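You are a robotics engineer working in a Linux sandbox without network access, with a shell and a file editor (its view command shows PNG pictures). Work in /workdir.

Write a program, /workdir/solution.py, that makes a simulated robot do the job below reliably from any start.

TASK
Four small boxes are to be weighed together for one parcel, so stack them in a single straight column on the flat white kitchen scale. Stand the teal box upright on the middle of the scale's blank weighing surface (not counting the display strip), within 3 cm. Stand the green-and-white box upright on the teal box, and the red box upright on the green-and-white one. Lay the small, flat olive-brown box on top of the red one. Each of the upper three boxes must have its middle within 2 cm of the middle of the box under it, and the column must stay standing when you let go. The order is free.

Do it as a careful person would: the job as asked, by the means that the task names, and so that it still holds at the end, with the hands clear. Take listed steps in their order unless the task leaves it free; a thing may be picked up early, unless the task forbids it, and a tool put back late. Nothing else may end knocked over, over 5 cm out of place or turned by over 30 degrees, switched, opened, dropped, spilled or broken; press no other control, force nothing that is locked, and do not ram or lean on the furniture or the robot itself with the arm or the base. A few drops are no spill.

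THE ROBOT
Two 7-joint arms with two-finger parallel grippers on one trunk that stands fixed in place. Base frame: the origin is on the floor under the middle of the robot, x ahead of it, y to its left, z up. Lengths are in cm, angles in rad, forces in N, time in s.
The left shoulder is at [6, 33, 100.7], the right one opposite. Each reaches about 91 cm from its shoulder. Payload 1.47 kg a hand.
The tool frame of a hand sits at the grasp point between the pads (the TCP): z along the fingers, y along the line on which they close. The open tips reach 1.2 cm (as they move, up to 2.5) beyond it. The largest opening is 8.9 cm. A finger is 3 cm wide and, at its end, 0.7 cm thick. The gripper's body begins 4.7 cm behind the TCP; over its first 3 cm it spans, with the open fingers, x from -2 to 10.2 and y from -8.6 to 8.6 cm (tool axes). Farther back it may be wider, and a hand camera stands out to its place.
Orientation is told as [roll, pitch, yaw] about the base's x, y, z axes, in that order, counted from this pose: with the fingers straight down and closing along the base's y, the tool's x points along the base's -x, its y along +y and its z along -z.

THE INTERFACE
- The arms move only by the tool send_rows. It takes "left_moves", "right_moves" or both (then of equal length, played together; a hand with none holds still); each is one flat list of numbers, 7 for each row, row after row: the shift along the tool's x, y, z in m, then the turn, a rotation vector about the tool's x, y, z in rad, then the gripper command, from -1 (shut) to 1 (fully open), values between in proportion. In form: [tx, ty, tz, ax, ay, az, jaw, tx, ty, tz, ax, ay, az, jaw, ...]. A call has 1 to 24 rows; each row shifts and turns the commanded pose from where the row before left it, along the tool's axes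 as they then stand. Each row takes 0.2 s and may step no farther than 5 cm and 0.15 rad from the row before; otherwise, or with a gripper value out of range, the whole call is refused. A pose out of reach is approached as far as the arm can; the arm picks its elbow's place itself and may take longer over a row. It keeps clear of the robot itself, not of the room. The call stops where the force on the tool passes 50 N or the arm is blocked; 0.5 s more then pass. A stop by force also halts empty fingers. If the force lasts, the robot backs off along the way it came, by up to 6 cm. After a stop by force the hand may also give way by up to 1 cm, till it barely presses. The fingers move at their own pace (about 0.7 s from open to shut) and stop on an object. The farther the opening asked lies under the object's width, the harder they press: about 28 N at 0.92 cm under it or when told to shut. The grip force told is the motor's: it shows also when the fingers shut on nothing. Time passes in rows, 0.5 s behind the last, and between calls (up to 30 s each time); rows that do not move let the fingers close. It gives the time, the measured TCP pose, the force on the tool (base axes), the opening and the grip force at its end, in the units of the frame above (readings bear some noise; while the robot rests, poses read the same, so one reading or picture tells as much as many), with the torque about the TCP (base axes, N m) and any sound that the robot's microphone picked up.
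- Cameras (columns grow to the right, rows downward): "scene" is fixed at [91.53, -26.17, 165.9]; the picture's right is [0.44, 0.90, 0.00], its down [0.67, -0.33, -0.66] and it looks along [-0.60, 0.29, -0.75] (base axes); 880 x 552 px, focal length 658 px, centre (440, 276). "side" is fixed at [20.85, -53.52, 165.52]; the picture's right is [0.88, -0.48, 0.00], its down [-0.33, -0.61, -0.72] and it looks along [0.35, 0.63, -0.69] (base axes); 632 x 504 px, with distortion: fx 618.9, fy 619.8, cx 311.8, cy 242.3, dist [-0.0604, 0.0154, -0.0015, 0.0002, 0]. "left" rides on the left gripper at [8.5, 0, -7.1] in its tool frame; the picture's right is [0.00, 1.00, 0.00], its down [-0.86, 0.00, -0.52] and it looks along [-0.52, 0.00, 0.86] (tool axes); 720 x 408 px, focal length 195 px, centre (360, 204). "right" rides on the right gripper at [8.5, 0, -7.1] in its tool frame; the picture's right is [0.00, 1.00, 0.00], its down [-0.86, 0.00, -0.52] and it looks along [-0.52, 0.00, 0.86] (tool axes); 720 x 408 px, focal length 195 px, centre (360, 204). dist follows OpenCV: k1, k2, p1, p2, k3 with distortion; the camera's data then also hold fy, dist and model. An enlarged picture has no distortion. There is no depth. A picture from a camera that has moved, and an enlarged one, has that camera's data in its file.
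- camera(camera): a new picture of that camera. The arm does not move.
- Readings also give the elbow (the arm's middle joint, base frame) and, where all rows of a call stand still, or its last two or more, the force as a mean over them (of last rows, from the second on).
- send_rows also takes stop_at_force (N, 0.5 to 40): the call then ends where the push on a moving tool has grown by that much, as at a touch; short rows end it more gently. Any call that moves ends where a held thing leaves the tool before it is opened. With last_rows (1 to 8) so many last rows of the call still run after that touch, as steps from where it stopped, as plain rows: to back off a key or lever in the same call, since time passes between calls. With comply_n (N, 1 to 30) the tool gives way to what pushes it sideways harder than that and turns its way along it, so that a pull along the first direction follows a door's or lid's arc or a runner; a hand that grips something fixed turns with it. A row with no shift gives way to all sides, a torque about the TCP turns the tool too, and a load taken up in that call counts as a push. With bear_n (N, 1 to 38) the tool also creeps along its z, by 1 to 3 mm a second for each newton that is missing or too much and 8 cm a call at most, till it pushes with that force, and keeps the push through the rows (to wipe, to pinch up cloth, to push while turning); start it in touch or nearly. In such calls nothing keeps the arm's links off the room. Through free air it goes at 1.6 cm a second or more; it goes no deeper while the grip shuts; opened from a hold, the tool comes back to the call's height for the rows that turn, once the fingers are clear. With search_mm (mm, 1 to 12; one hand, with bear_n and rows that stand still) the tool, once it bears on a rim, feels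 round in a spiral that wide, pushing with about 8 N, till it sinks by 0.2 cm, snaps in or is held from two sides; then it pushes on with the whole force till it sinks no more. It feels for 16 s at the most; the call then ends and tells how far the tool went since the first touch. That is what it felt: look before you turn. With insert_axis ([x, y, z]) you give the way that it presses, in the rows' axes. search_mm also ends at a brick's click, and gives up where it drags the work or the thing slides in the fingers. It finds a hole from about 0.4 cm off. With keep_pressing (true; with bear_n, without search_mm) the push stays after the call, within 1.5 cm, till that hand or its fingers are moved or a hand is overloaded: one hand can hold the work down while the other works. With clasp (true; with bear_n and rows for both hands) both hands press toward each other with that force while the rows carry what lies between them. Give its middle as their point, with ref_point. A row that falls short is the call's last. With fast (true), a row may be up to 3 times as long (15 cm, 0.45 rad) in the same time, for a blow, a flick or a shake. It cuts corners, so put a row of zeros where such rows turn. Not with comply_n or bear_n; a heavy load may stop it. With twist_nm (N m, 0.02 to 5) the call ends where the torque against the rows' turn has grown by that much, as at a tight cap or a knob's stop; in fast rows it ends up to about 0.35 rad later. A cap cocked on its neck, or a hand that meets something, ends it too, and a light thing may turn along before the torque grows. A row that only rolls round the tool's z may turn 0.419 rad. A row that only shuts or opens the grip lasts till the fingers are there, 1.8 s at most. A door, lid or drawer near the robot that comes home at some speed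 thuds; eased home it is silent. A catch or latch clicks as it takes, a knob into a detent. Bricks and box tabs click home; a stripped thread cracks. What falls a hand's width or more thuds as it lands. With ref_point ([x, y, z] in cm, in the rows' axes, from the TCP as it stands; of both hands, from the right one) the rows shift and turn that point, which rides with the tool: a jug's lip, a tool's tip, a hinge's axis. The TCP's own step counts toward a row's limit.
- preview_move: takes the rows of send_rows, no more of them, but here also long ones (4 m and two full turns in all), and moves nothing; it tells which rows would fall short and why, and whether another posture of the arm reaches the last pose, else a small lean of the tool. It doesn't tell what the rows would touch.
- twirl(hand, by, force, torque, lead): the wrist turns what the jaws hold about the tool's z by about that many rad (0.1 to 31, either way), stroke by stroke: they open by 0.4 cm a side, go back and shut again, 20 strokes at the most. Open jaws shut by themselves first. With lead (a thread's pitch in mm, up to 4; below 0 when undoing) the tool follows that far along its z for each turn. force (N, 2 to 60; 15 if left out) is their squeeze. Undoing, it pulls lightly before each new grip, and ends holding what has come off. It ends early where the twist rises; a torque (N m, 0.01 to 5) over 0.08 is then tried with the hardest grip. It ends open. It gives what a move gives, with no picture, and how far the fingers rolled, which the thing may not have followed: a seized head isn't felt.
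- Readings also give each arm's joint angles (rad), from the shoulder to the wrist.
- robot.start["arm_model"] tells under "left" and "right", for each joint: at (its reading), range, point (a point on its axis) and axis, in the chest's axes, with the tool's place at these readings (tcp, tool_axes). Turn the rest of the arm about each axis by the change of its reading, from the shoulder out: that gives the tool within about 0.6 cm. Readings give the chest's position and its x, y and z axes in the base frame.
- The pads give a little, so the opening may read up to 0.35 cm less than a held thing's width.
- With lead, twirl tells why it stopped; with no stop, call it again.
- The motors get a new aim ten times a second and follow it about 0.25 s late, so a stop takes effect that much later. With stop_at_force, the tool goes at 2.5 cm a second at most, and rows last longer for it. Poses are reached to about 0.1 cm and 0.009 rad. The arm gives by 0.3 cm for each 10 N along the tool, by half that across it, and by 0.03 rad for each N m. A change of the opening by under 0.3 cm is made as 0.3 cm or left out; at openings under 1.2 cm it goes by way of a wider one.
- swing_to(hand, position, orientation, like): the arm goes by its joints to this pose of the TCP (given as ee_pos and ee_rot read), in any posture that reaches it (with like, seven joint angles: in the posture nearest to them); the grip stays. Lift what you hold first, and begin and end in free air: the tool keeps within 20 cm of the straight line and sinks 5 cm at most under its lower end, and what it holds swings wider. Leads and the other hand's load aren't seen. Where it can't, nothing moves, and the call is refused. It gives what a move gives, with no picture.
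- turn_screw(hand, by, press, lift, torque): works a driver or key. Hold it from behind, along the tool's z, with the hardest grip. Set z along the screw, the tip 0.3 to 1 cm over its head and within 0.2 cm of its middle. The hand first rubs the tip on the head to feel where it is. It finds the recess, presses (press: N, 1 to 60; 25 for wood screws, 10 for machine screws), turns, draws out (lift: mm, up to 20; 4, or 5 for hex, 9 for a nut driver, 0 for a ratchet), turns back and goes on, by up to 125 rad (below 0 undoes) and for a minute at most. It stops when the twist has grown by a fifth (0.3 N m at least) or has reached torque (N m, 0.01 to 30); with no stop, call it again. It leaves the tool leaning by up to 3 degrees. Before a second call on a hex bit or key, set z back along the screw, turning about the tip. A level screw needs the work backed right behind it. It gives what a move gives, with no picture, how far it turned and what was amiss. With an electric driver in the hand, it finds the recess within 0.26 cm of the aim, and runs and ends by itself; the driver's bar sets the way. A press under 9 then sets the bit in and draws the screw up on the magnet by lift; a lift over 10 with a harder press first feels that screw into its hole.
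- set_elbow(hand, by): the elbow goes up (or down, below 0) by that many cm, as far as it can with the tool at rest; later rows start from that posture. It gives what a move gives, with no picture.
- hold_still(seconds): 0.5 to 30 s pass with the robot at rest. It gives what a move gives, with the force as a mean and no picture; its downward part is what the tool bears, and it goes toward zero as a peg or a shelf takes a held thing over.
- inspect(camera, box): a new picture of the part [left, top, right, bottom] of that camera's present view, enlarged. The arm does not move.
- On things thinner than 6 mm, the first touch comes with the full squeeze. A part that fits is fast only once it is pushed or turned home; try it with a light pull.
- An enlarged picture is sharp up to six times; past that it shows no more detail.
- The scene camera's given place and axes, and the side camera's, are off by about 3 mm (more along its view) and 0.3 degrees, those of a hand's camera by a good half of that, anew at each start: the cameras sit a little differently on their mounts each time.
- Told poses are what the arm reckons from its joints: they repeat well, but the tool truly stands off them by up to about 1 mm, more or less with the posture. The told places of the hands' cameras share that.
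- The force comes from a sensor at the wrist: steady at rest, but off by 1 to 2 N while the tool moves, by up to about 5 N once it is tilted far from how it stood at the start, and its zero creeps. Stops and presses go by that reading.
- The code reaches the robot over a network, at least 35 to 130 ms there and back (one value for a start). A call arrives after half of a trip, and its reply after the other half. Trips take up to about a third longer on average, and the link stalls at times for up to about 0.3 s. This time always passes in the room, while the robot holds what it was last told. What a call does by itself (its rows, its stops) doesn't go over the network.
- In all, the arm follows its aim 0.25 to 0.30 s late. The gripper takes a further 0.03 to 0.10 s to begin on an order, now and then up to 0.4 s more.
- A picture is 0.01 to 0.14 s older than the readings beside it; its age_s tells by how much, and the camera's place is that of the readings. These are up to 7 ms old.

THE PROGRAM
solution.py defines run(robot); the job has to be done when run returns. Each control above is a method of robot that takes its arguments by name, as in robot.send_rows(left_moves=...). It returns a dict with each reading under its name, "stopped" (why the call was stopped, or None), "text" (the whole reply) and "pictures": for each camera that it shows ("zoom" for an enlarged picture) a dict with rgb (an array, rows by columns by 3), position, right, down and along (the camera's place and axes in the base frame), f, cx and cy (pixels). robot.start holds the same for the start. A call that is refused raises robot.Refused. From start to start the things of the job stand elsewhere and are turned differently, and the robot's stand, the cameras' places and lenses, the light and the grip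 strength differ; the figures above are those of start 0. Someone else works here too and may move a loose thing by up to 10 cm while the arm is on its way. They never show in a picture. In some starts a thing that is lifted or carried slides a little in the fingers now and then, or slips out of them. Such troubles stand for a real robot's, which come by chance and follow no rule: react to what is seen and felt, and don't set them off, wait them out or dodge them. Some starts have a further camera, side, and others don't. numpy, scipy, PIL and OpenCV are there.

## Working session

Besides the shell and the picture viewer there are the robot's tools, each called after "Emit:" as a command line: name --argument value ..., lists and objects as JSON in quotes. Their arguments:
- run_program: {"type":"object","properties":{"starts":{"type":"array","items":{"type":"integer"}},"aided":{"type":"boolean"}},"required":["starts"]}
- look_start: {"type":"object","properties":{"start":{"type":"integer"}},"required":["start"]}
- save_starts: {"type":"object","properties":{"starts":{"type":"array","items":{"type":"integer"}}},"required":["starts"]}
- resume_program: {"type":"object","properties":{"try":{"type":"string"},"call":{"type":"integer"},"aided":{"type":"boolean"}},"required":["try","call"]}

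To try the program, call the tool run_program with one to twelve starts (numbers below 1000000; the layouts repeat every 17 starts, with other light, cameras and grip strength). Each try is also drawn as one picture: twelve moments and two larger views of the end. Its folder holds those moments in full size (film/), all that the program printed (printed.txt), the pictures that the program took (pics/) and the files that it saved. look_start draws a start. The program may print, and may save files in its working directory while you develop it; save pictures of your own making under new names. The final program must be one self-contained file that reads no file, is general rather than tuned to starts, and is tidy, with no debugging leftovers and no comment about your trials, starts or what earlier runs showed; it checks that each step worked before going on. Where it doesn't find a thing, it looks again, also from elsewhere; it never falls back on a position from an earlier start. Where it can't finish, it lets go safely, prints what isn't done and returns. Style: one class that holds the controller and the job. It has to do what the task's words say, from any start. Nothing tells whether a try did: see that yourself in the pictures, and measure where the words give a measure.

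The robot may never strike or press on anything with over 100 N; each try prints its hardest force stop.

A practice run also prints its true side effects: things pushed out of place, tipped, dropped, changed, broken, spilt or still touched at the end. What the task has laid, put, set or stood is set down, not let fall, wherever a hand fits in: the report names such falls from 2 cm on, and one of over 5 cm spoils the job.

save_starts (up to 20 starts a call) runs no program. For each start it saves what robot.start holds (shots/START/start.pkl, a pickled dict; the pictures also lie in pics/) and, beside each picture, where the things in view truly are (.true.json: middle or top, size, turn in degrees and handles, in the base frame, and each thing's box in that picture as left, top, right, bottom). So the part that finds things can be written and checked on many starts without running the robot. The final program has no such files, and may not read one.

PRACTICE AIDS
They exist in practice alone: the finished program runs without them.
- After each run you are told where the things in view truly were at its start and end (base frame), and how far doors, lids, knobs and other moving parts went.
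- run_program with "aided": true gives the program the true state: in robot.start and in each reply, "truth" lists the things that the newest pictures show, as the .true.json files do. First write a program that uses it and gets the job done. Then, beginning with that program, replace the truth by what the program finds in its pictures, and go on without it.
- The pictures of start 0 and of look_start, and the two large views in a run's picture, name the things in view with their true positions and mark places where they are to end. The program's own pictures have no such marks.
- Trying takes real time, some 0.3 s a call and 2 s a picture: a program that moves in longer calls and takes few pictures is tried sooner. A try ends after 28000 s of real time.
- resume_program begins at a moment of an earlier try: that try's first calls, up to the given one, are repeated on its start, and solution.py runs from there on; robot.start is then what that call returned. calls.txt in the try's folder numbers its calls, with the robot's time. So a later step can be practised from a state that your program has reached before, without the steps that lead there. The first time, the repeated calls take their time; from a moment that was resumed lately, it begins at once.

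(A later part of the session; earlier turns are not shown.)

Emit:
run_program --starts '[0]' --aided true

```text
start 0: the program ran to its end; ended at 9 s after 12 calls; force stops 0; side effects: none; picture: runs/002_start0/film.png
truly, at the start (base frame, cm): jar lid box middle [55.4, -3.8, 95.7], turned -90.0 degrees; kitchen scale pan top [50.2, -19.0, 93.8], turned 90.0 degrees; jelly powder box middle [61.1, 8.4, 95.5], turned -90.0 degrees; jelly powder box middle [47.9, 16.0, 95.5], turned 0.0 degrees; toothpick box middle [49.0, 9.1, 93.2], turned -90.0 degrees; chilled dough ball middle [55.0, 32.0, 95.2], turned -90.0 degrees; kitchen scale middle [52.0, -19.0, 92.9], turned 90.0 degrees; chilled dough ball middle [57.0, 38.5, 95.2], turned -90.0 degrees; pastry board middle [55.0, 38.0, 92.8], turned -88.0 degrees; kitchen scale tare button middle [60.6, -13.5, 93.9], slid to -0.0 (shut 0.0, open 0.2)
truly, at the end (base frame, cm): jar lid box middle [55.4, -3.8, 95.7], turned -90.0 degrees; kitchen scale pan top [50.2, -19.0, 93.8], turned 90.0 degrees; jelly powder box middle [61.1, 8.4, 95.5], turned -90.0 degrees; jelly powder box middle [47.9, 16.0, 95.5], turned 0.0 degrees; toothpick box middle [49.0, 9.1, 93.2], turned -90.0 degrees; kitchen scale tare button middle [60.6, -13.5, 93.9], slid to -0.0 (shut 0.0, open 0.2); pie plate middle [74.0, -17.0, 93.2], turned -90.0 degrees; kitchen scale middle [52.0, -19.0, 92.9], turned 90.0 degrees; stirring spoon middle [43.5, 36.0, 160.3], turned 170.0 degrees; wooden spoon middle [84.5, -14.3, 92.6], turned -94.0 degrees; chilled dough ball middle [55.0, 32.0, 95.2], turned -90.0 degrees; chilled dough ball middle [57.0, 38.5, 95.2], turned -90.0 degrees; pastry board middle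 [55.0, 38.0, 92.8], turned -88.0 degrees
truly, parts that move: kitchen scale tare button slides from 0 (shut) to 2 (open) mm: -0 at the start, -0 to -0 on the way, -0 at the end
lbow', "right joints allow a turn about the tool's z of", 'chest position', 'chest axes', 'truth', 'pictures'] []
clock: 7.2
left_ee_pos: [35.61, 16.3, 124.43]
left_ee_rot: [0.0, 0.0, 0.0]
left_contact_force: [-0.2, 0.1, 0.1]
left_ft_torque: [-0.02, -0.02, 0.0]
left_gripper_width: 8.88
left_grasp_force: 0.1
left_joint angles: [0.983, -0.309, -0.333, 1.513, -0.106, 1.92, -2.513]
left_elbow: [5.09, 37.51, 130.11]
right_ee_pos: [45.03, -20.05, 125.05]
right_ee_rot: [3.127, 1.342, 1.557]
right_contact_force: [-2.7, -0.2, 3.2]
right_ft_torque: [-0.53, 0.12, -0.38]
right_gripper_width: 8.88
right_grasp_force: 0.1
right_joint angles: [0.414, -0.236, -0.684, 2.203, 1.539, 1.834, -1.979]
right_elbow: [4.68, -37.21, 130.09]
right joints allow a turn about the tool's z of: [4.887, -1.047]
chest position: [-0.0, 0.0, 100.7]
chest axes: [[1.0, 0.0, 0.0001], [0.0, 1.0, 0.0], [-0.0001, 0.0, 1.0]]
GO right [65, -15, 125] 2.623570442199707 ['stopped', 'text', 'clock', 'left_ee_pos', 'left_ee_rot', 'left_contact_force', 'left_ft_torque', 'left_gripper_width', 'left_grasp_force', 'left_joint angles', 'left_elbow', 'right_ee_pos', 'right_ee_rot', 'right_contact_force', 'right_ft_torque', 'right_gripper_width', 'right_grasp_force', 'right_joint angles', 'right_elbow', "right joints allow a turn about the tool's z of", 'chest position', 'chest axes', 'truth', 'pictures'] []
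clock: 9.0
left_ee_pos: [35.61, 16.31, 124.43]
left_ee_rot: [0.0, 0.0, 0.0]
left_contact_force: [-0.1, -0.1, 0.0]
left_ft_torque: [0.02, -0.02, 0.0]
left_gripper_width: 8.88
left_grasp_force: 0.1
left_joint angles: [0.983, -0.311, -0.333, 1.513, -0.106, 1.92, -2.513]
left_elbow: [5.09, 37.51, 130.11]
right_ee_pos: [65.05, -15.04, 125.01]
right_ee_rot: [3.136, 1.337, 1.567]
right_contact_force: [-3.1, -0.3, 3.7]
right_ft_torque: [-0.59, 0.14, -0.44]
right_gripper_width: 8.88
right_grasp_force: 0.0
right_joint angles: [0.309, 0.503, -0.606, 1.464, 1.998, 1.95, -1.813]
right_elbow: [24.0, -30.41, 124.29]
right joints allow a turn about the tool's z of: [4.887, -1.222]
chest position: [-0.0, 0.0, 100.7]
chest axes: [[1.0, 0.0, 0.0001], [0.0, 1.0, 0.0], [-0.0001, 0.0, 1.0]]
2.00 times; it has an f, cx and cy of its own
2.91 times; it has an f, cx and cy of its own
{'position': array([ 91.53, -26.17, 165.9 ]), 'right': array([0.4402, 0.8979, 0.    ]), 'down': array([ 0.6708, -0.3289, -0.6647]), 'along': array([-0.5969,  0.2926, -0.7471]), 'f': 1910.9, 'cx': 149.5, 'cy': 75.5, 'age_s': 0.091, 'rgb': (552, 880, 3)}
```

```bash
cd /workdir; ls -R runs | head -60; cut -c1-700 runs/002_start0/printed.txt | head -60; cat runs/002_start0/calls.txt
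```

```text
runs:
002_start0

runs/002_start0:
calls.txt
film
film.png
log.pkl
pics
printed.txt
solution.py

runs/002_start0/film:
00_0s.png
01_0s.png
02_0s.png
03_6s.png
04_6s.png
05_6s.png
06_6s.png
07_6s.png
08_6s.png
09_9s.png
10_9s.png
11_9s.png

runs/002_start0/pics:
000_left.json
000_left.png
000_right.json
000_right.png
000_scene.json
000_scene.png
000_side.json
000_side.png
007_right.json
007_right.png
009_right.json
009_right.png
011_right.json
011_right.png
012_zoom.json
012_zoom.png
013_zoom.json
013_zoom.png
{'stopped': None, 'text': 'right hand would fall short: row 6, 7, 8, 9, 10, 11, 12, 13, 14 (row 6: the arm is stretched; short by 0.7 cm and 0.0 rad; no clear posture reaches the last pose from here)', 'right hand would fall short': 'row 6, 7, 8, 9, 10, 11, 12, 13, 14 (row 6: the arm is stretched; short by 0.7 cm and 0.0 rad; no clear posture reaches the last pose from here)', 'truth': [{'name': 'jar lid box', 'centre': [55.4, -3.8, 95.7], 'size': [7.5, 4.0, 7.5], 'yaw': -90.0, 'tilt': 0, 'foot_top_z': [92.0, 99.5]}, {'name': 'kitchen scale pan', 'top': [50.2, -19.0, 93.8], 'size': [14.6, 14.0], 'yaw': 90.0}, {'name': 'jelly powder box', 'centre': [61.1, 8.4, 95.5], 'size': [8.5, 3.0, 7.0], 
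{'stopped': None, 'text': 'every row is in reach', 'every row is in reach': '', 'truth': [{'name': 'jar lid box', 'centre': [55.4, -3.8, 95.7], 'size': [7.5, 4.0, 7.5], 'yaw': -90.0, 'tilt': 0, 'foot_top_z': [92.0, 99.5]}, {'name': 'kitchen scale pan', 'top': [50.2, -19.0, 93.8], 'size': [14.6, 14.0], 'yaw': 90.0}, {'name': 'jelly powder box', 'centre': [61.1, 8.4, 95.5], 'size': [8.5, 3.0, 7.0], 'yaw': -90.0, 'tilt': 0, 'foot_top_z': [92.0, 99.0]}, {'name': 'jelly powder box', 'centre': [47.9, 16.0, 95.5], 'size': [8.5, 3.0, 7.0], 'yaw': 0.0, 'tilt': 0, 'foot_top_z': [92.0, 99.0]}, {'name': 'toothpick box', 'centre': [49.0, 9.1, 93.2], 'size': [7.5, 4.5, 2.5], 'yaw': -90.0, 'tilt': 0, 'foot
{'stopped': None, 'text': 'every row is in reach', 'every row is in reach': '', 'truth': [{'name': 'jar lid box', 'centre': [55.4, -3.8, 95.7], 'size': [7.5, 4.0, 7.5], 'yaw': -90.0, 'tilt': 0, 'foot_top_z': [92.0, 99.5]}, {'name': 'kitchen scale pan', 'top': [50.2, -19.0, 93.8], 'size': [14.6, 14.0], 'yaw': 90.0}, {'name': 'jelly powder box', 'centre': [61.1, 8.4, 95.5], 'size': [8.5, 3.0, 7.0], 'yaw': -90.0, 'tilt': 0, 'foot_top_z': [92.0, 99.0]}, {'name': 'jelly powder box', 'centre': [47.9, 16.0, 95.5], 'size': [8.5, 3.0, 7.0], 'yaw': 0.0, 'tilt': 0, 'foot_top_z': [92.0, 99.0]}, {'name': 'toothpick box', 'centre': [49.0, 9.1, 93.2], 'size': [7.5, 4.5, 2.5], 'yaw': -90.0, 'tilt': 0, 'foot
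GO right [40, -25, 120] 4.822504997253418 ['stopped', 'text', 'clock', 'left_ee_pos', 'left_ee_rot', 'left_contact_force', 'left_ft_torque', 'left_gripper_width', 'left_grasp_force', 'left_joint angles', 'left_elbow', 'right_ee_pos', 'right_ee_rot', 'right_contact_force', 'right_ft_torque', 'right_gripper_width', 'right_grasp_force', 'right_joint angles', 'right_elbow', "right joints allow a turn about the tool's z of", 'chest position', 'chest axes', 'truth', 'pictures'] []
clock: 3.1
left_ee_pos: [35.63, 16.32, 124.42]
left_ee_rot: [0.0, 0.0, 0.0]
left_contact_force: [0.1, 0.1, -0.1]
left_ft_torque: [-0.02, 0.02, 0.0]
left_gripper_width: 8.88
left_grasp_force: 0.1
left_joint angles: [0.983, -0.309, -0.333, 1.513, -0.106, 1.922, -2.513]
left_elbow: [5.09, 37.51, 130.11]
right_ee_pos: [39.98, -25.04, 120.0]
right_ee_rot: [-0.003, 0.002, -1.574]
right_contact_force: [0.2, 0.2, 0.6]
right_ft_torque: [-0.03, 0.02, 0.01]
right_gripper_width: 8.88
right_grasp_force: 0.1
right_joint angles: [0.243, -0.332, -0.01, 1.696, 0.0, 1.78, -1.335]
right_elbow: [1.6, -34.12, 130.09]
right joints allow a turn about the tool's z of: [5.585, -1.745]
chest position: [0.01, 0.0, 100.7]
chest axes: [[1.0, 0.0, 0.0], [0.0, 1.0, 0.0], [0.0, 0.0, 1.0]]
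GO right [40, -25, 120] 4.657968044281006 ['stopped', 'text', 'clock', 'left_ee_pos', 'left_ee_rot', 'left_contact_force', 'left_ft_torque', 'left_gripper_width', 'left_grasp_force', 'left_joint angles', 'left_elbow', 'right_ee_pos', 'right_ee_rot', 'right_contact_force', 'right_ft_torque', 'right_gripper_width', 'right_grasp_force', 'right_joint angles', 'right_elbow', "right joints allow a turn about the tool's z of", 'chest position', 'chest axes', 'truth', 'pictures'] []
clock: 5.5
left_ee_pos: [35.63, 16.31, 124.42]
left_ee_rot: [0.0, 0.0, 0.0]
left_contact_force: [0.1, -0.1, -0.2]
left_ft_torque: [0.02, 0.01, 0.0]
left_gripper_width: 8.88
left_grasp_force: 0.2
left_joint angles: [0.983, -0.311, -0.333, 1.513, -0.106, 1.922, -2.513]
left_elbow: [5.09, 37.51, 130.11]
right_ee_pos: [39.98, -24.97, 120.0]
right_ee_rot: [0.003, 1.197, -1.564]
right_contact_force: [-1.0, -1.1, 2.5]
right_ft_torque: [-0.36, -0.04, -0.14]
right_gripper_width: 8.88
right_grasp_force: 0.1
right_joint angles: [0.26, -0.426, -0.565, 2.114, 0.932, 1.716, -1.819]
right_elbow: [-1.09, -37.8, 129.2]
right joints allow a turn about the tool's z of: [4.887, -2.618]
chest position: [0.01, 0.0, 100.7]
chest axes: [[1.0, 0.0, 0.0], [0.0, 1.0, 0.0], [0.0, 0.0, 1.0]]
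taken
GO right [45, -20, 125] 3.2344889640808105 ['stopped', 'text', 'clock', 'left_ee_pos', 'left_ee_rot', 'left_contact_force', 'left_ft_torque', 'left_gripper_width', 'left_grasp_force', 'left_joint angles', 'left_elbow', 'right_ee_pos', 'right_ee_rot', 'right_contact_force', 'right_ft_torque', 'right_gripper_width', 'right_grasp_force', 'right_joint angles', 'right_elbow', "right joints allow a turn about the tool's z of", 'chest position', 'chest axes', 'truth', 'pictures'] []
clock: 7.2
left_ee_pos: [35.61, 16.3, 124.43]
left_ee_rot: [0.0, 0.0, 0.0]
left_contact_force: [-0.2, 0.1, 0.1]
left_ft_torque: [-0.02, -0.02, 0.0]
left_gripper_width: 8.88
left_grasp_force: 0.1
left_joint angles: [0.983, -0.309, -0.333, 1.513, -0.106, 1.92, -2.513]
left_elbow: [5.09, 37.51, 130.11]
right_ee_pos: [45.03, -20.05, 125.05]
right_ee_rot: [3.127, 1.342, 1.557]
right_contact_force: [-2.7, -0.2, 3.2]
right_ft_torque: [-0.53, 0.12, -0.38]
1 0.1 s preview_move
2 0.1 s preview_move
3 0.2 s preview_move
4 3.1 s send_rows
5 5.5 s send_rows
6 5.6 s camera
7 7.2 s send_rows
8 7.2 s camera
9 9.0 s send_rows
10 9.0 s camera
11 9.1 s inspect
12 9.2 s inspect
```

```bash
cd /workdir; python3 - <<'E'
import cv2, numpy as np
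d='runs/002_start0/pics/'
a=[cv2.imread(d+f) for f in ('009_right.png','011_right.png')]
cv2.imwrite('dev/m0.png',np.vstack([cv2.resize(x,None,fx=1.8,fy=1.8,interpolation=cv2.INTER_CUBIC) for x in a]))
E
cat runs/002_start0/pics/009_right.json runs/002_start0/pics/011_right.json
```

```text
{"position": [45.07, -28.92, 131.73], "right": [1.0, 0.0014, 0.0027], "down": [0.0031, -0.3094, -0.9509], "along": [-0.0005, 0.9509, -0.3094], "f": 195.3, "cx": 360.0, "cy": 204.0, "age_s": 0.039}{"position": [65.1, -23.91, 131.64], "right": [1.0, 0.0025, -0.0], "down": [0.0007, -0.3047, -0.9525], "along": [-0.0024, 0.9525, -0.3047], "f": 195.3, "cx": 360.0, "cy": 204.0, "age_s": 0.016}
```

View /workdir/dev/m0.png

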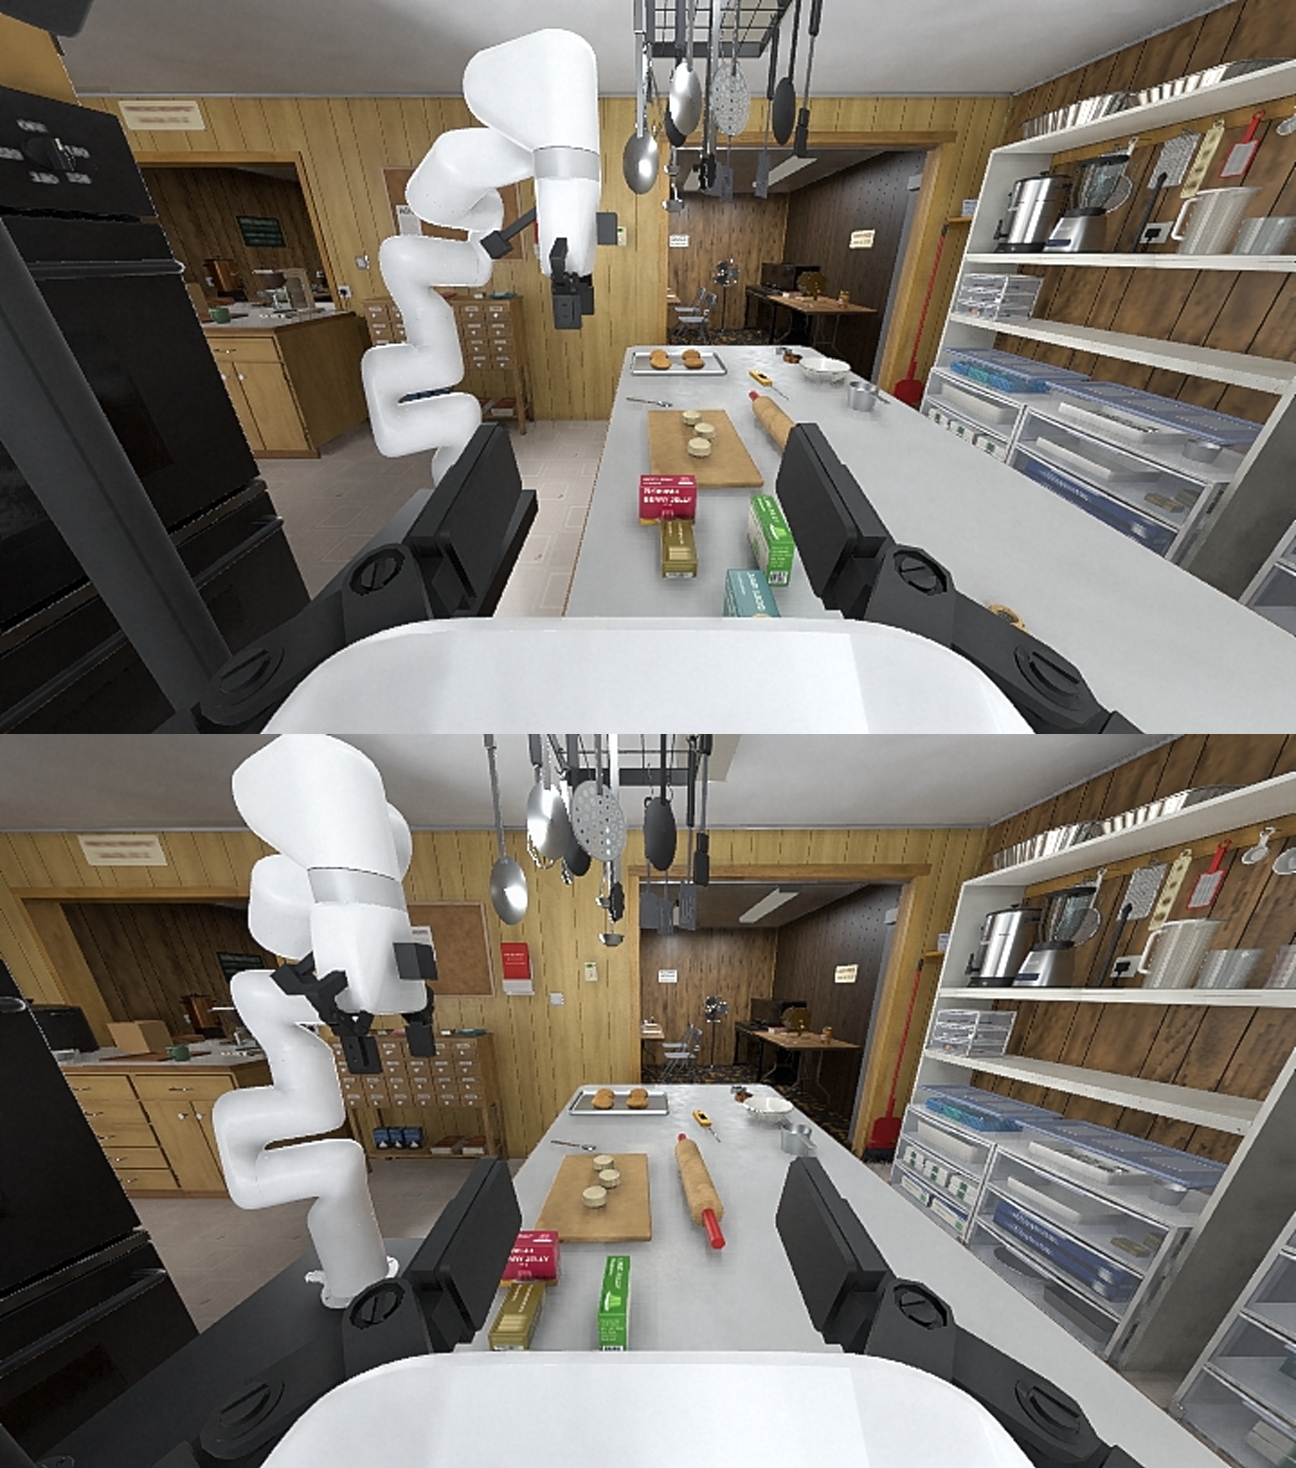

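View /workdir/runs/002_start0/pics/013_zoom.png

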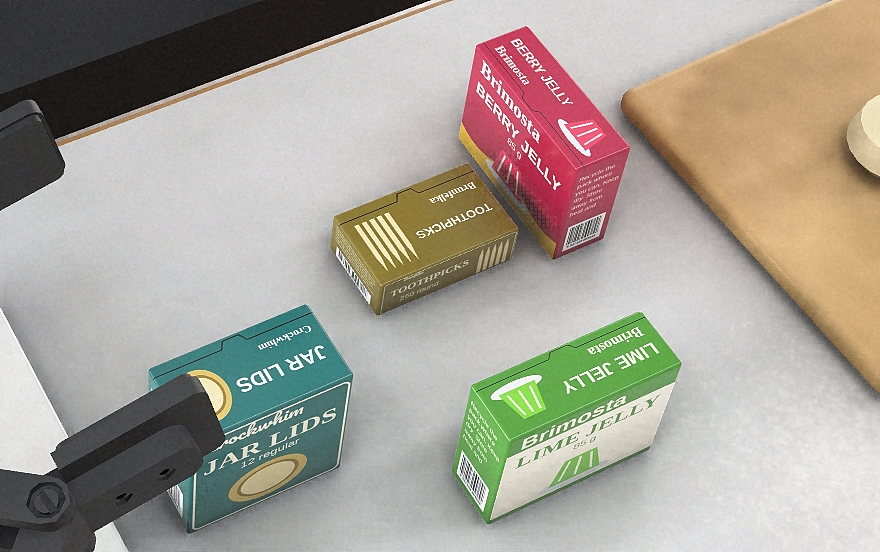

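```bash
cd /workdir; python3 - <<'E'
import json, numpy as np
d='runs/002_start0/pics/'
C=[json.load(open(d+f)) for f in ('009_right.json','011_right.json')]
def tri(uv):
    A=np.zeros((3,3));b=np.zeros(3)
    for c,(u,v) in zip(C,uv):
        u/=1.8;v/=1.8
        r=np.array(c['along'])+np.array(c['right'])*(u-c['cx'])/c['f']+np.array(c['down'])*(v-c['cy'])/c['f']; r/=np.linalg.norm(r)
        M=np.eye(3)-np.outer(r,r);A+=M;b+=M@c['position']
    return np.linalg.solve(A,b).round(1)
for n,uv in dict(spoon=[(641,195),(510,190)],skim=[(732,137),(598,128)],black=[(783,146),(659,111)],steel2=[(683,135),(547,130)],ladle=[(672,212),(610,213)],spat=[(802,157),(702,150)],knife=[(707,190),(615,188)],armtop=[(560,29),(320,-5)]).items(): print(n,tri(uv))
E
```

```text
spoon [ 43.8  35.7 141. ]
skim [ 57.9  33.7 148.7]
black [ 66.1  32.7 148.8]
steel2 [ 50.4  34.7 149. ]
ladle [ 52.8  97.1 144.4]
spat [ 74.6  48.1 149.5]
knife [ 58.   57.5 145. ]
armtop [ 36.   15.7 153.4]
```

```bash
cd /workdir; cat > solution.py <<'E'
import numpy as np, pickle, time
from scipy.spatial.transform import Rotation as Rot
DOWN=np.diag([-1.,1,-1])
def R_of(rpy): return Rot.from_euler('xyz',rpy).as_matrix()@DOWN
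def run(robot):
    st={'r':robot.start}
    def rows(h,p,R,jaw,step=4.):
        p0=np.array(st['r'][h+'_ee_pos']);R0=R_of(st['r'][h+'_ee_rot'])
        rv=Rot.from_matrix(R0.T@R).as_rotvec()
        n=int(max(1,np.ceil(np.linalg.norm(p-p0)/step),np.ceil(np.linalg.norm(rv)/0.14)))
        out=[];Rk=R0
        for k in range(n):
            out+=list(Rk.T@(p-p0)/n/100)+list(rv/n)+[jaw]; Rk=Rk@Rot.from_rotvec(rv/n).as_matrix()
        return [float(x) for x in out]
    def show(tag,r,h='right'):
        print(tag,r['clock'],r['stopped'],*[r[h+k] for k in ('_ee_pos','_ee_rot','_contact_force','_ft_torque','_gripper_width','_grasp_force')],[k for k in r if k not in robot.start])
    def go(h,p,R,jaw=1,step=4.,**k):
        r=robot.send_rows(**{h+'_moves':rows(h,np.array(p,float),R,jaw,step)},**k); st['r']=r
        show(f'GO {p}',r); return r
    def jaw(j):
        r=robot.send_rows(right_moves=[0,0,0,0,0,0,j]); st['r']=r; show(f'JAW {j}',r)
    log=[]
    cam=robot.start['pictures']['scene']
    def snap(p):
        d=p-cam['position']; z=d@cam['along']; u=cam['cx']+cam['f']*(d@cam['right'])/z; v=cam['cy']+cam['f']*(d@cam['down'])/z
        w=cam['f']*17/z
        r=robot.inspect(camera='scene',box=[int(u-w*1.6),int(v-w),int(u+w*1.6),int(v+w)]); log.append((st['r'],r))
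    # tool z along the picture's right, x toward/away from the camera
    P=np.array([48.,0,120]); a=P-cam['position']; a/=np.linalg.norm(a)
    z=cam['right']-a*(a@cam['right']); z/=np.linalg.norm(z)
    go('left',[28,38,110],R_of([0,0,0.6]))
    go('right',[42,-12,122],R_of([0,0,-1.57]))
    x=-a; R=np.c_[x,np.cross(z,x),z]
    go('right',P,R)
    for j in (1,0.45,0.1,-0.33):
        jaw(j); snap(P-7*z); log.append((st['r'],robot.camera(camera='right')))
    y=a if (np.cross(a,z)[2]>0) else -a
    R=np.c_[np.cross(y,z),y,z]
    go('right',P,R,-0.33); snap(P-7*z)
    go('right',[48,-5,115],R_of([0,0,-1.57]),0.45)
    R=R_of([0,0,-1.5708])
    go('right',[55.4,-3.8,106],R,0.45); log.append((st['r'],robot.camera(camera='right')))
    go('right',[55.4,-3.8,97.5],R,0.45,step=1,stop_at_force=4); log.append((st['r'],robot.camera(camera='right')))
    jaw(2*3.6/8.9-1); log.append((st['r'],robot.camera(camera='right')))
    go('right',[55.4,-3.8,103],R,2*3.6/8.9-1,step=1.5); log.append((st['r'],robot.camera(camera='right')))
    show('hold',robot.hold_still(seconds=0.5))
    go('right',[50.2,-19,103],R,2*3.6/8.9-1,step=3); log.append((st['r'],robot.camera(camera='right')))
    go('right',[50.2,-19,100.3],R,2*3.6/8.9-1,step=1)
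    r=go('right',[50.2,-19,98.3],R,2*3.6/8.9-1,step=0.1,stop_at_force=2.5); print(r['text'])
    jaw(0.45)
    go('right',[50.2,-19,107],R,0.45,step=2); log.append((st['r'],robot.camera(camera='right')))
    pickle.dump(log,open('log.pkl','wb'))
E
```

```text
(no output)
```

Emit:
run_program --starts '[0]' --aided true

```text
start 0: the program ran to its end; ended at 37 s after 34 calls; force stops 0; side effects: none; picture: runs/003_start0/film.png
truly, at the start (base frame, cm): jar lid box middle [55.4, -3.8, 95.7], turned -90.0 degrees; kitchen scale pan top [50.2, -19.0, 93.8], turned 90.0 degrees; jelly powder box middle [61.1, 8.4, 95.5], turned -90.0 degrees; jelly powder box middle [47.9, 16.0, 95.5], turned 0.0 degrees; toothpick box middle [49.0, 9.1, 93.2], turned -90.0 degrees; chilled dough ball middle [55.0, 32.0, 95.2], turned -90.0 degrees; kitchen scale middle [52.0, -19.0, 92.9], turned 90.0 degrees; chilled dough ball middle [57.0, 38.5, 95.2], turned -90.0 degrees; pastry board middle [55.0, 38.0, 92.8], turned -88.0 degrees; kitchen scale tare button middle [60.6, -13.5, 93.9], slid to -0.0 (shut 0.0, open 0.2)
truly, at the end (base frame, cm): jar lid box middle [50.2, -18.9, 97.5], turned -90.0 degrees; kitchen scale pan top [50.2, -19.0, 93.8], turned 90.0 degrees; jelly powder box middle [61.1, 8.4, 95.5], turned -90.0 degrees; jelly powder box middle [47.9, 16.0, 95.5], turned 0.0 degrees; toothpick box middle [49.0, 9.1, 93.2], turned -90.0 degrees; kitchen scale middle [52.0, -19.0, 92.9], turned 90.0 degrees; kitchen scale tare button middle [60.6, -13.5, 93.9], slid to -0.0 (shut 0.0, open 0.2); pie plate middle [74.0, -17.0, 93.2], turned -90.0 degrees; chilled dough ball middle [55.0, 32.0, 95.2], turned -90.0 degrees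; chilled dough ball middle [55.0, 45.0, 95.2], turned -90.0 degrees; pastry board middle [55.0, 38.0, 92.8], turned -88.0 degrees; chilled dough ball middle [57.0, 38.5, 95.2], turned -90.0 degrees; teaspoon middle [45.0, 60.0, 92.3], turned -20.0 degrees; wooden spoon middle [84.5, -14.3, 92.6], turned -94.0 degrees
truly, parts that move: kitchen scale tare button slides from 0 (shut) to 2 (open) mm: -0 at the start, -0 to -0 on the way, -0 at the end
569] [-0.3, 0.8, 1.8] [-0.03, -0.06, 0.02] 3.96 9.4 ['left_mean force', 'right_mean force', "right joints allow a turn about the tool's z of"]
GO [55.4, -3.8, 103] 27.5 None [55.4, -3.84, 102.91] [0.0, -0.002, -1.569] [-0.3, -0.1, -0.9] [0.0, -0.02, 0.0] 3.96 8.7 ["right joints allow a turn about the tool's z of"]
hold 28.6 None [55.41, -3.82, 102.92] [0.0, -0.002, -1.569] [-0.1, 0.3, -0.8] [-0.05, -0.01, -0.01] 3.96 9.0 ['left_mean force', 'right_mean force']
GO [50.2, -19, 103] 30.4 None [50.19, -18.98, 103.01] [-0.002, -0.003, -1.576] [-0.1, -0.3, -0.7] [0.04, 0.0, 0.0] 3.96 8.9 ["right joints allow a turn about the tool's z of"]
GO [50.2, -19, 100.3] 31.6 None [50.17, -18.99, 100.38] [0.002, 0.003, -1.565] [-0.2, -0.2, -0.7] [0.02, -0.03, 0.01] 3.96 8.4 ["right joints allow a turn about the tool's z of"]
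GO [50.2, -19, 98.3] 34.6 stopped in row 12 (right hand): the force on the tool changed by as much as was asked; the commanded pose now lies on the row's line, as far along as the tool got [50.17, -18.95, 99.47] [-0.002, 0.002, -1.572] [-0.2, 0.0, 0.4] [-0.02, -0.02, 0.0] 3.96 8.9 ["right joints allow a turn about the tool's z of", 'stopped in row 12 (right hand)']
clock: 34.6
left_ee_pos: [27.99, 37.94, 110.0]
left_ee_rot: [-0.002, 0.002, 0.6]
left_contact_force: [0.2, 0.1, 0.3]
left_ft_torque: [-0.01, 0.02, 0.0]
left_gripper_width: 8.88
left_grasp_force: 0.0
left_joint angles: [0.62, -0.995, -0.417, 2.309, -0.353, 1.772, -2.232]
left_elbow: [-10.61, 47.5, 120.72]
right_ee_pos: [50.17, -18.95, 99.47]
right_ee_rot: [-0.002, 0.002, -1.572]
right_contact_force: [-0.2, 0.0, 0.4]
right_ft_torque: [-0.02, -0.02, 0.0]
right_gripper_width: 3.96
right_grasp_force: 8.9
right_joint angles: [-0.159, -0.04, 0.457, 2.002, 0.021, 1.178, -1.278]
right_elbow: [9.9, -31.29, 130.2]
right joints allow a turn about the tool's z of: [4.189, -1.745]
chest position: [0.01, 0.0, 100.7]
chest axes: [[1.0, 0.0, 0.0], [0.0, 1.0, 0.0], [0.0, 0.0, 1.0]]
stopped in row 12 (right hand): the force on the tool changed by as much as was asked; the commanded pose now lies on the row's line, as far along as the tool got
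JAW 0.45 35.6 None [50.16, -18.95, 99.47] [-0.002, 0.002, -1.572] [0.0, 0.1, 0.0] [-0.02, 0.0, 0.0] 6.4 0.0 ['left_mean force', 'right_mean force', "right joints allow a turn about the tool's z of"]
GO [50.2, -19, 107] 37.0 None [50.18, -19.03, 106.96] [-0.002, 0.002, -1.572] [-0.1, -0.1, 0.2] [0.01, -0.01, 0.0] 6.4 0.0 ["right joints allow a turn about the tool's z of"]
```

```bash
cd /workdir; grep -E '^(GO|JAW|hold)' runs/003_start0/printed.txt | cut -c1-200; python3 - <<'E'
import pickle, cv2, numpy as np
from scipy.spatial.transform import Rotation as Rot
DOWN=np.diag([-1.,1,-1])
log=pickle.load(open('runs/003_start0/log.pkl','rb'))
ims=[]
for st,r in log:
    if 'zoom' in r['pictures']:
        c=r['pictures']['zoom']; p=np.array(st['right_ee_pos']); R=Rot.from_euler('xyz',st['right_ee_rot']).as_matrix()@DOWN
        ax=1 if len(ims)<4 else 0
        s=24
        zz,yy=np.meshgrid(np.arange(-26,5,1/s),np.arange(-11,12,1/s))
        P=p+zz[...,None]*R[:,2]+yy[...,None]*R[:,ax]-c['position']
        u=c['cx']+c['f']*(P@c['right'])/(P@c['along']); v=c['cy']+c['f']*(P@c['down'])/(P@c['along'])
        im=cv2.remap(c['rgb'][...,::-1].copy(),(u-.5).astype('f4'),(v-.5).astype('f4'),cv2.INTER_LINEAR)
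        im=(255*(im/255.)**0.6).astype('u1')
        for z in range(-26,5,2):
            cv2.line(im,((z+26)*s,0),((z+26)*s,im.shape[0]),(0,0,255) if z==0 else (0,200,0),1); cv2.putText(im,str(z),((z+26)*s,12),0,.4,(255,0,0))
        for y in range(-10,12,2):
            cv2.line(im,(0,(y+11)*s),(im.shape[1],(y+11)*s),(0,0,255) if y==0 else (0,200,0),1); cv2.putText(im,str(y),(0,(y+11)*s),0,.4,(255,0,0))
        ims.append(im)
cv2.imwrite('dev/m0.png',np.vstack([np.hstack([ims[0],ims[1]]),np.hstack([ims[3],ims[4]])]))
w=[r['pictures']['right']['rgb'][...,::-1] for st,r in log if 'right' in r['pictures']][4:]
cv2.imwrite('dev/m1.png',np.vstack([np.hstack(w[k:k+2]) for k in range(0,6,2)]))
E
```

```text
GO [28, 38, 110] 2.8 None [31.06, -7.69, 126.14] [-0.002, -0.002, 0.002] [0.0, -0.1, 0.2] [0.01, -0.01, 0.01] 8.88 0.1 ["left joints allow a turn about the tool's z of"]
GO [42, -12, 122] 5.8 None [41.97, -12.01, 121.95] [-0.002, 0.0, -1.575] [-0.4, 0.3, 0.6] [-0.05, -0.05, -0.01] 8.88 0.0 ["right joints allow a turn about the tool's z of"]
GO [ 48.   0. 120.] 9.3 None [48.02, 0.02, 120.0] [-1.632, 0.735, 2.599] [-2.8, -0.7, 2.9] [-0.45, 0.23, -0.33] 8.88 0.0 ["right joints allow a turn about the tool's z of"]
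JAW 1 10.1 None [48.0, -0.0, 120.07] [-1.632, 0.737, 2.597] [-2.9, -0.4, 2.8] [-0.44, 0.24, -0.35] 8.88 0.1 ['left_mean force', 'right_mean force', "right joints allow a turn about the tool's z of"]
JAW 0.45 11.2 None [48.0, 0.01, 120.07] [-1.632, 0.737, 2.597] [-2.9, -0.4, 2.8] [-0.44, 0.25, -0.35] 6.48 0.1 ['left_mean force', 'right_mean force', "right joints allow a turn about the tool's z of"
JAW 0.1 12.3 None [48.0, 0.01, 120.07] [-1.632, 0.737, 2.597] [-2.9, -0.5, 2.9] [-0.45, 0.25, -0.33] 4.88 0.1 ['left_mean force', 'right_mean force', "right joints allow a turn about the tool's z of"]
JAW -0.33 13.4 None [48.0, 0.01, 120.07] [-1.632, 0.737, 2.597] [-2.9, -0.4, 2.9] [-0.45, 0.25, -0.35] 3.0 0.1 ['left_mean force', 'right_mean force', "right joints allow a turn about the tool's z of"
GO [ 48.   0. 120.] 16.5 None [47.97, 0.02, 120.03] [1.639, 0.832, -0.445] [-2.9, -0.4, 2.8] [-0.43, 0.24, -0.35] 3.0 0.1 ["right joints allow a turn about the tool's z of"]
GO [48, -5, 115] 19.6 None [48.01, -4.99, 115.05] [-0.002, -0.002, -1.578] [-0.3, 0.3, 0.4] [-0.03, 0.0, 0.01] 6.48 0.1 ["right joints allow a turn about the tool's z of"]
GO [55.4, -3.8, 106] 20.9 None [55.35, -3.72, 105.9] [-0.002, -0.002, -1.567] [0.0, 0.2, 0.2] [-0.04, 0.01, 0.01] 6.48 0.1 ["right joints allow a turn about the tool's z of"]
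GO [55.4, -3.8, 97.5] 24.9 None [55.45, -3.88, 97.48] [0.0, -0.002, -1.569] [-0.1, 0.0, 0.0] [-0.01, 0.0, 0.01] 6.48 0.0 ["right joints allow a turn about the tool's z of"]
JAW -0.1910112359550562 26.1 None [55.47, -3.87, 97.65] [0.005, 0.007, -1.569] [-0.3, 0.8, 1.8] [-0.03, -0.06, 0.02] 3.96 9.4 ['left_mean force', 'right_mean force', "right joints allow a turn about t
GO [55.4, -3.8, 103] 27.5 None [55.4, -3.84, 102.91] [0.0, -0.002, -1.569] [-0.3, -0.1, -0.9] [0.0, -0.02, 0.0] 3.96 8.7 ["right joints allow a turn about the tool's z of"]
hold 28.6 None [55.41, -3.82, 102.92] [0.0, -0.002, -1.569] [-0.1, 0.3, -0.8] [-0.05, -0.01, -0.01] 3.96 9.0 ['left_mean force', 'right_mean force']
GO [50.2, -19, 103] 30.4 None [50.19, -18.98, 103.01] [-0.002, -0.003, -1.576] [-0.1, -0.3, -0.7] [0.04, 0.0, 0.0] 3.96 8.9 ["right joints allow a turn about the tool's z of"]
GO [50.2, -19, 100.3] 31.6 None [50.17, -18.99, 100.38] [0.002, 0.003, -1.565] [-0.2, -0.2, -0.7] [0.02, -0.03, 0.01] 3.96 8.4 ["right joints allow a turn about the tool's z of"]
GO [50.2, -19, 98.3] 34.6 stopped in row 12 (right hand): the force on the tool changed by as much as was asked; the commanded pose now lies on the row's line, as far along as the tool got [50.17, -18
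JAW 0.45 35.6 None [50.16, -18.95, 99.47] [-0.002, 0.002, -1.572] [0.0, 0.1, 0.0] [-0.02, 0.0, 0.0] 6.4 0.0 ['left_mean force', 'right_mean force', "right joints allow a turn about the tool's z of"]
GO [50.2, -19, 107] 37.0 None [50.18, -19.03, 106.96] [-0.002, 0.002, -1.572] [-0.1, -0.1, 0.2] [0.01, -0.01, 0.0] 6.4 0.0 ["right joints allow a turn about the tool's z of"]
```

View /workdir/dev/m0.png

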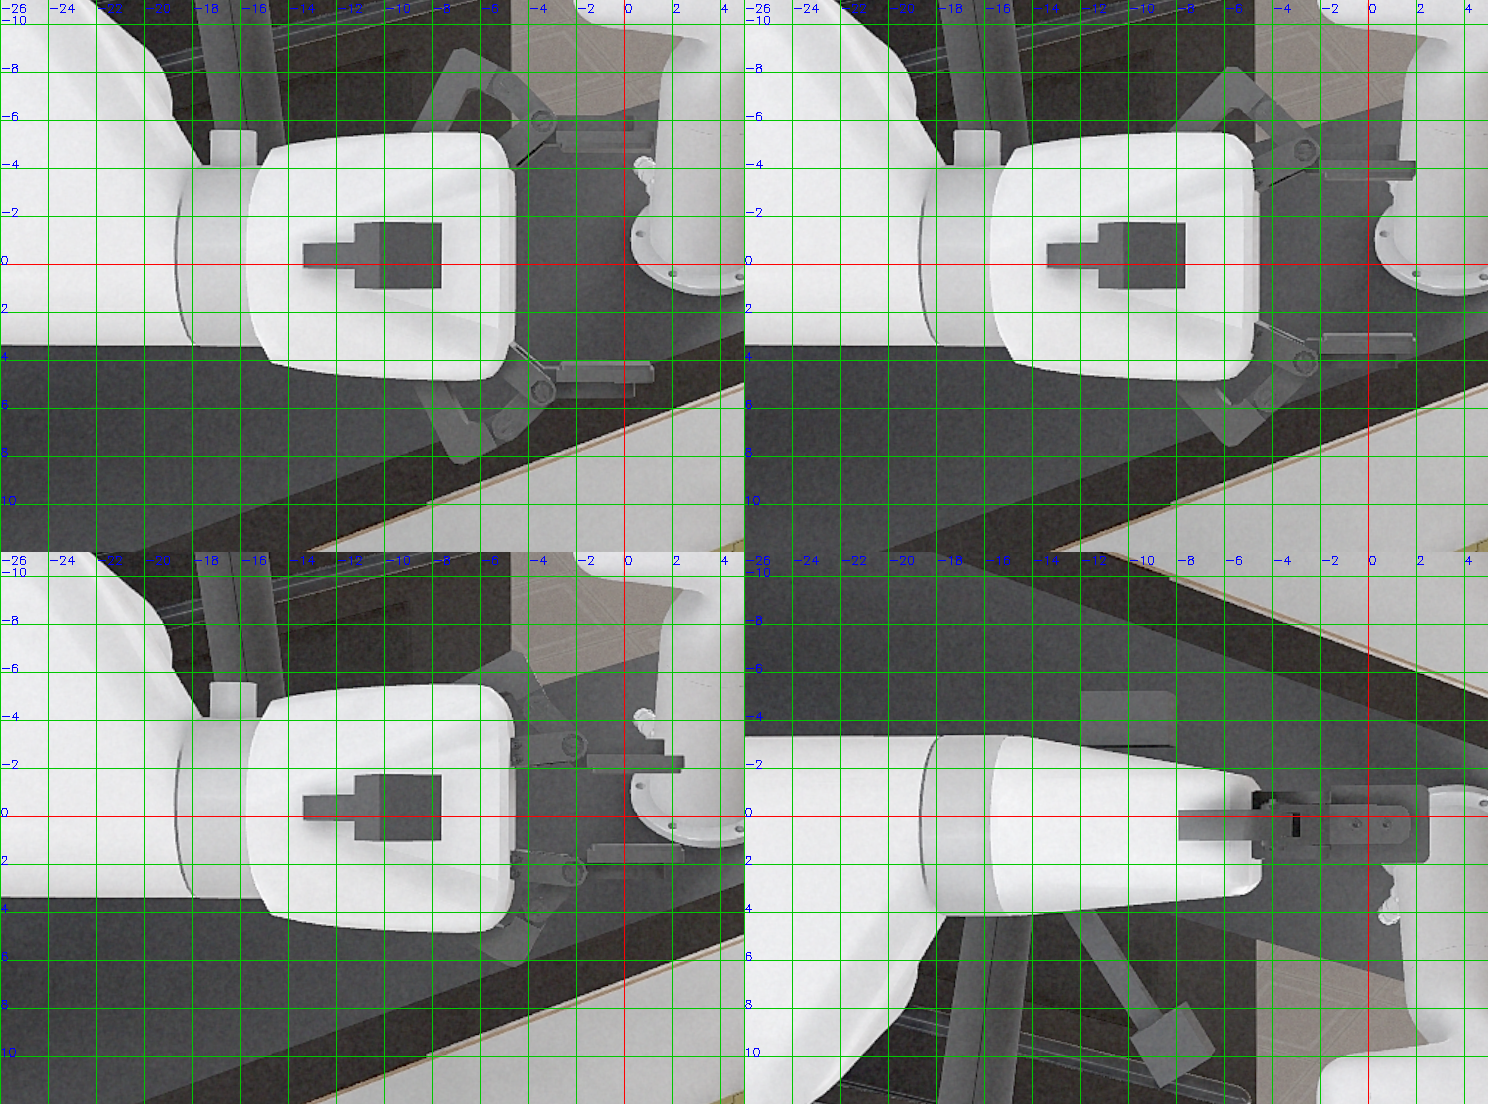

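View /workdir/dev/m1.png

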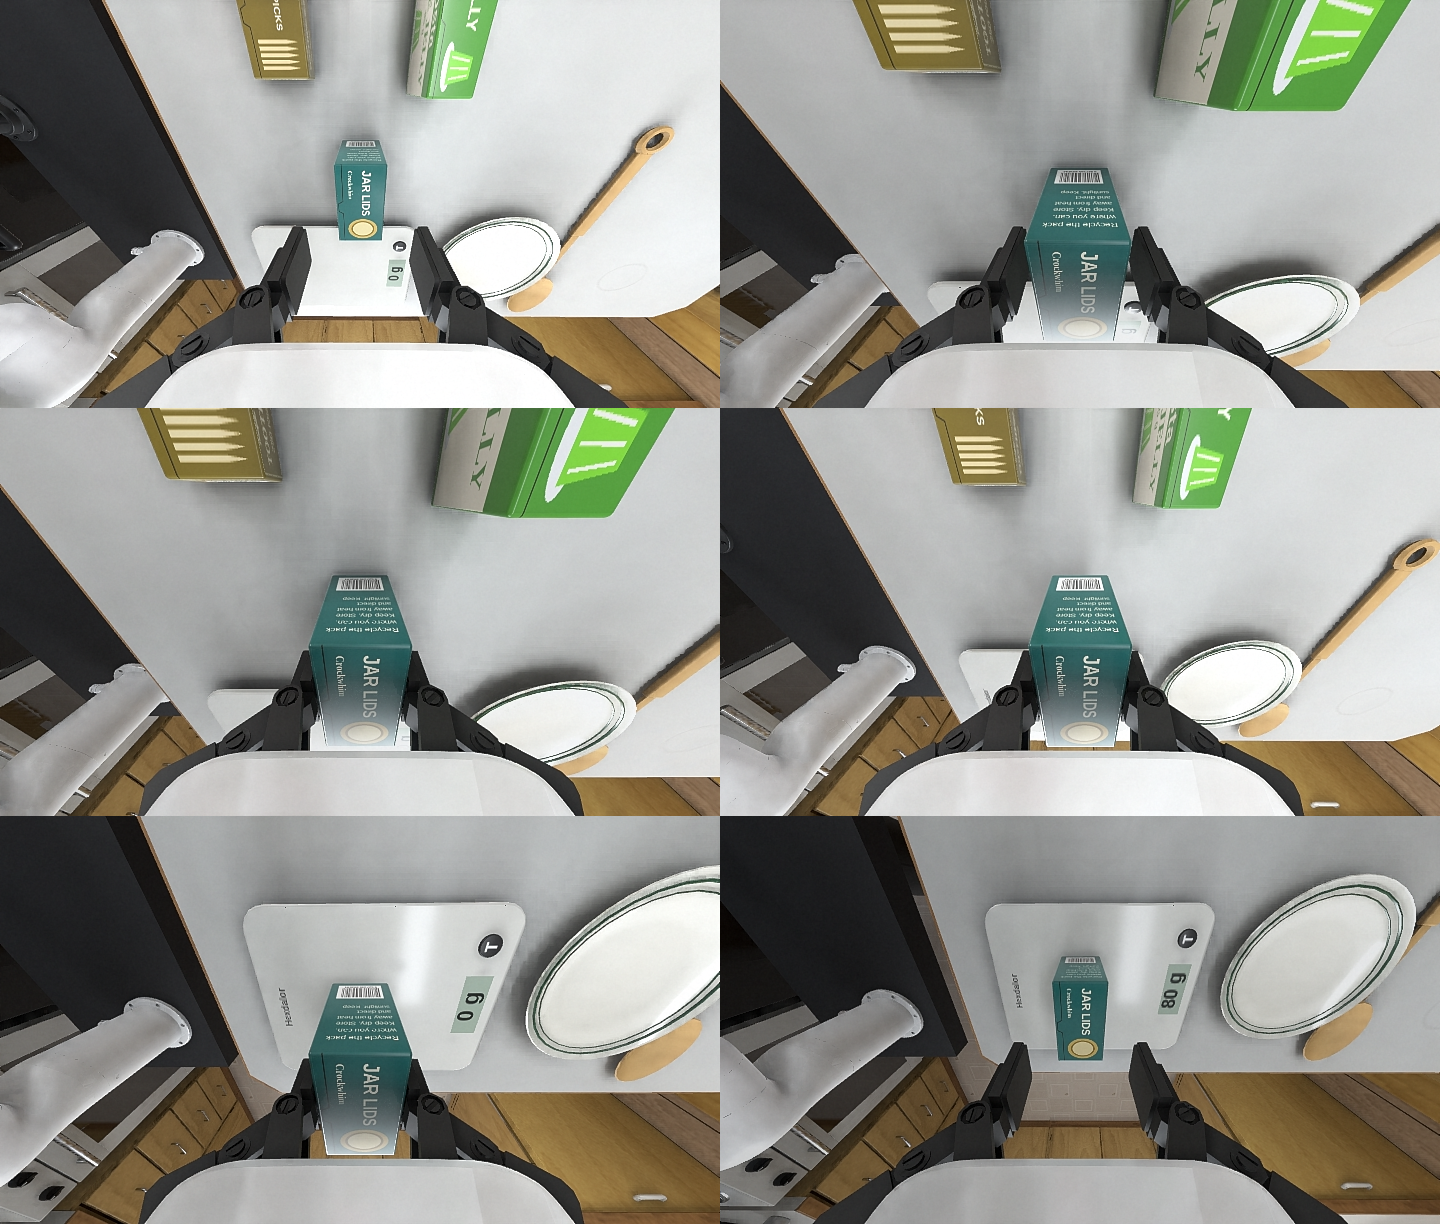

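Emit:
save_starts --starts '[17,18,19,20,21,22,23,24,25,26,27,28,29,30,31,32,33,34,35,36]'

```text
shots/17: start.pkl, pics/000_scene.true.json, pics/000_right.true.json, pics/000_left.true.json, pics/000_side.true.json
shots/18: start.pkl, pics/000_scene.true.json, pics/000_right.true.json, pics/000_left.true.json, pics/000_side.true.json
shots/19: start.pkl, pics/000_scene.true.json, pics/000_right.true.json, pics/000_left.true.json, pics/000_side.true.json
shots/20: start.pkl, pics/000_scene.true.json, pics/000_right.true.json, pics/000_left.true.json, pics/000_side.true.json
shots/21: start.pkl, pics/000_scene.true.json, pics/000_right.true.json, pics/000_left.true.json, pics/000_side.true.json
shots/22: start.pkl, pics/000_scene.true.json, pics/000_right.true.json, pics/000_left.true.json, pics/000_side.true.json
shots/23: start.pkl, pics/000_scene.true.json, pics/000_right.true.json, pics/000_left.true.json, pics/000_side.true.json
shots/24: start.pkl, pics/000_scene.true.json, pics/000_right.true.json, pics/000_left.true.json, pics/000_side.true.json
shots/25: start.pkl, pics/000_scene.true.json, pics/000_right.true.json, pics/000_left.true.json, pics/000_side.true.json
shots/26: start.pkl, pics/000_scene.true.json, pics/000_right.true.json, pics/000_left.true.json, pics/000_side.true.json
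shots/27: start.pkl, pics/000_scene.true.json, pics/000_right.true.json, pics/000_left.true.json, pics/000_side.true.json
shots/28: start.pkl, pics/000_scene.true.json, pics/000_right.true.json, pics/000_left.true.json, pics/000_side.true.json
shots/29: start.pkl, pics/000_scene.true.json, pics/000_right.true.json, pics/000_left.true.json, pics/000_side.true.json
shots/30: start.pkl, pics/000_scene.true.json, pics/000_right.true.json, pics/000_left.true.json, pics/000_side.true.json
shots/31: start.pkl, pics/000_scene.true.json, pics/000_right.true.json, pics/000_left.true.json, pics/000_side.true.json
shots/32: start.pkl, pics/000_scene.true.json, pics/000_right.true.json, pics/000_left.true.json, pics/000_side.true.json
shots/33: start.pkl, pics/000_scene.true.json, pics/000_right.true.json, pics/000_left.true.json, pics/000_side.true.json
shots/34: start.pkl, pics/000_scene.true.json, pics/000_right.true.json, pics/000_left.true.json, pics/000_side.true.json
shots/35: start.pkl, pics/000_scene.true.json, pics/000_right.true.json, pics/000_left.true.json, pics/000_side.true.json
shots/36: start.pkl, pics/000_scene.true.json, pics/000_right.true.json, pics/000_left.true.json, pics/000_side.true.json
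```

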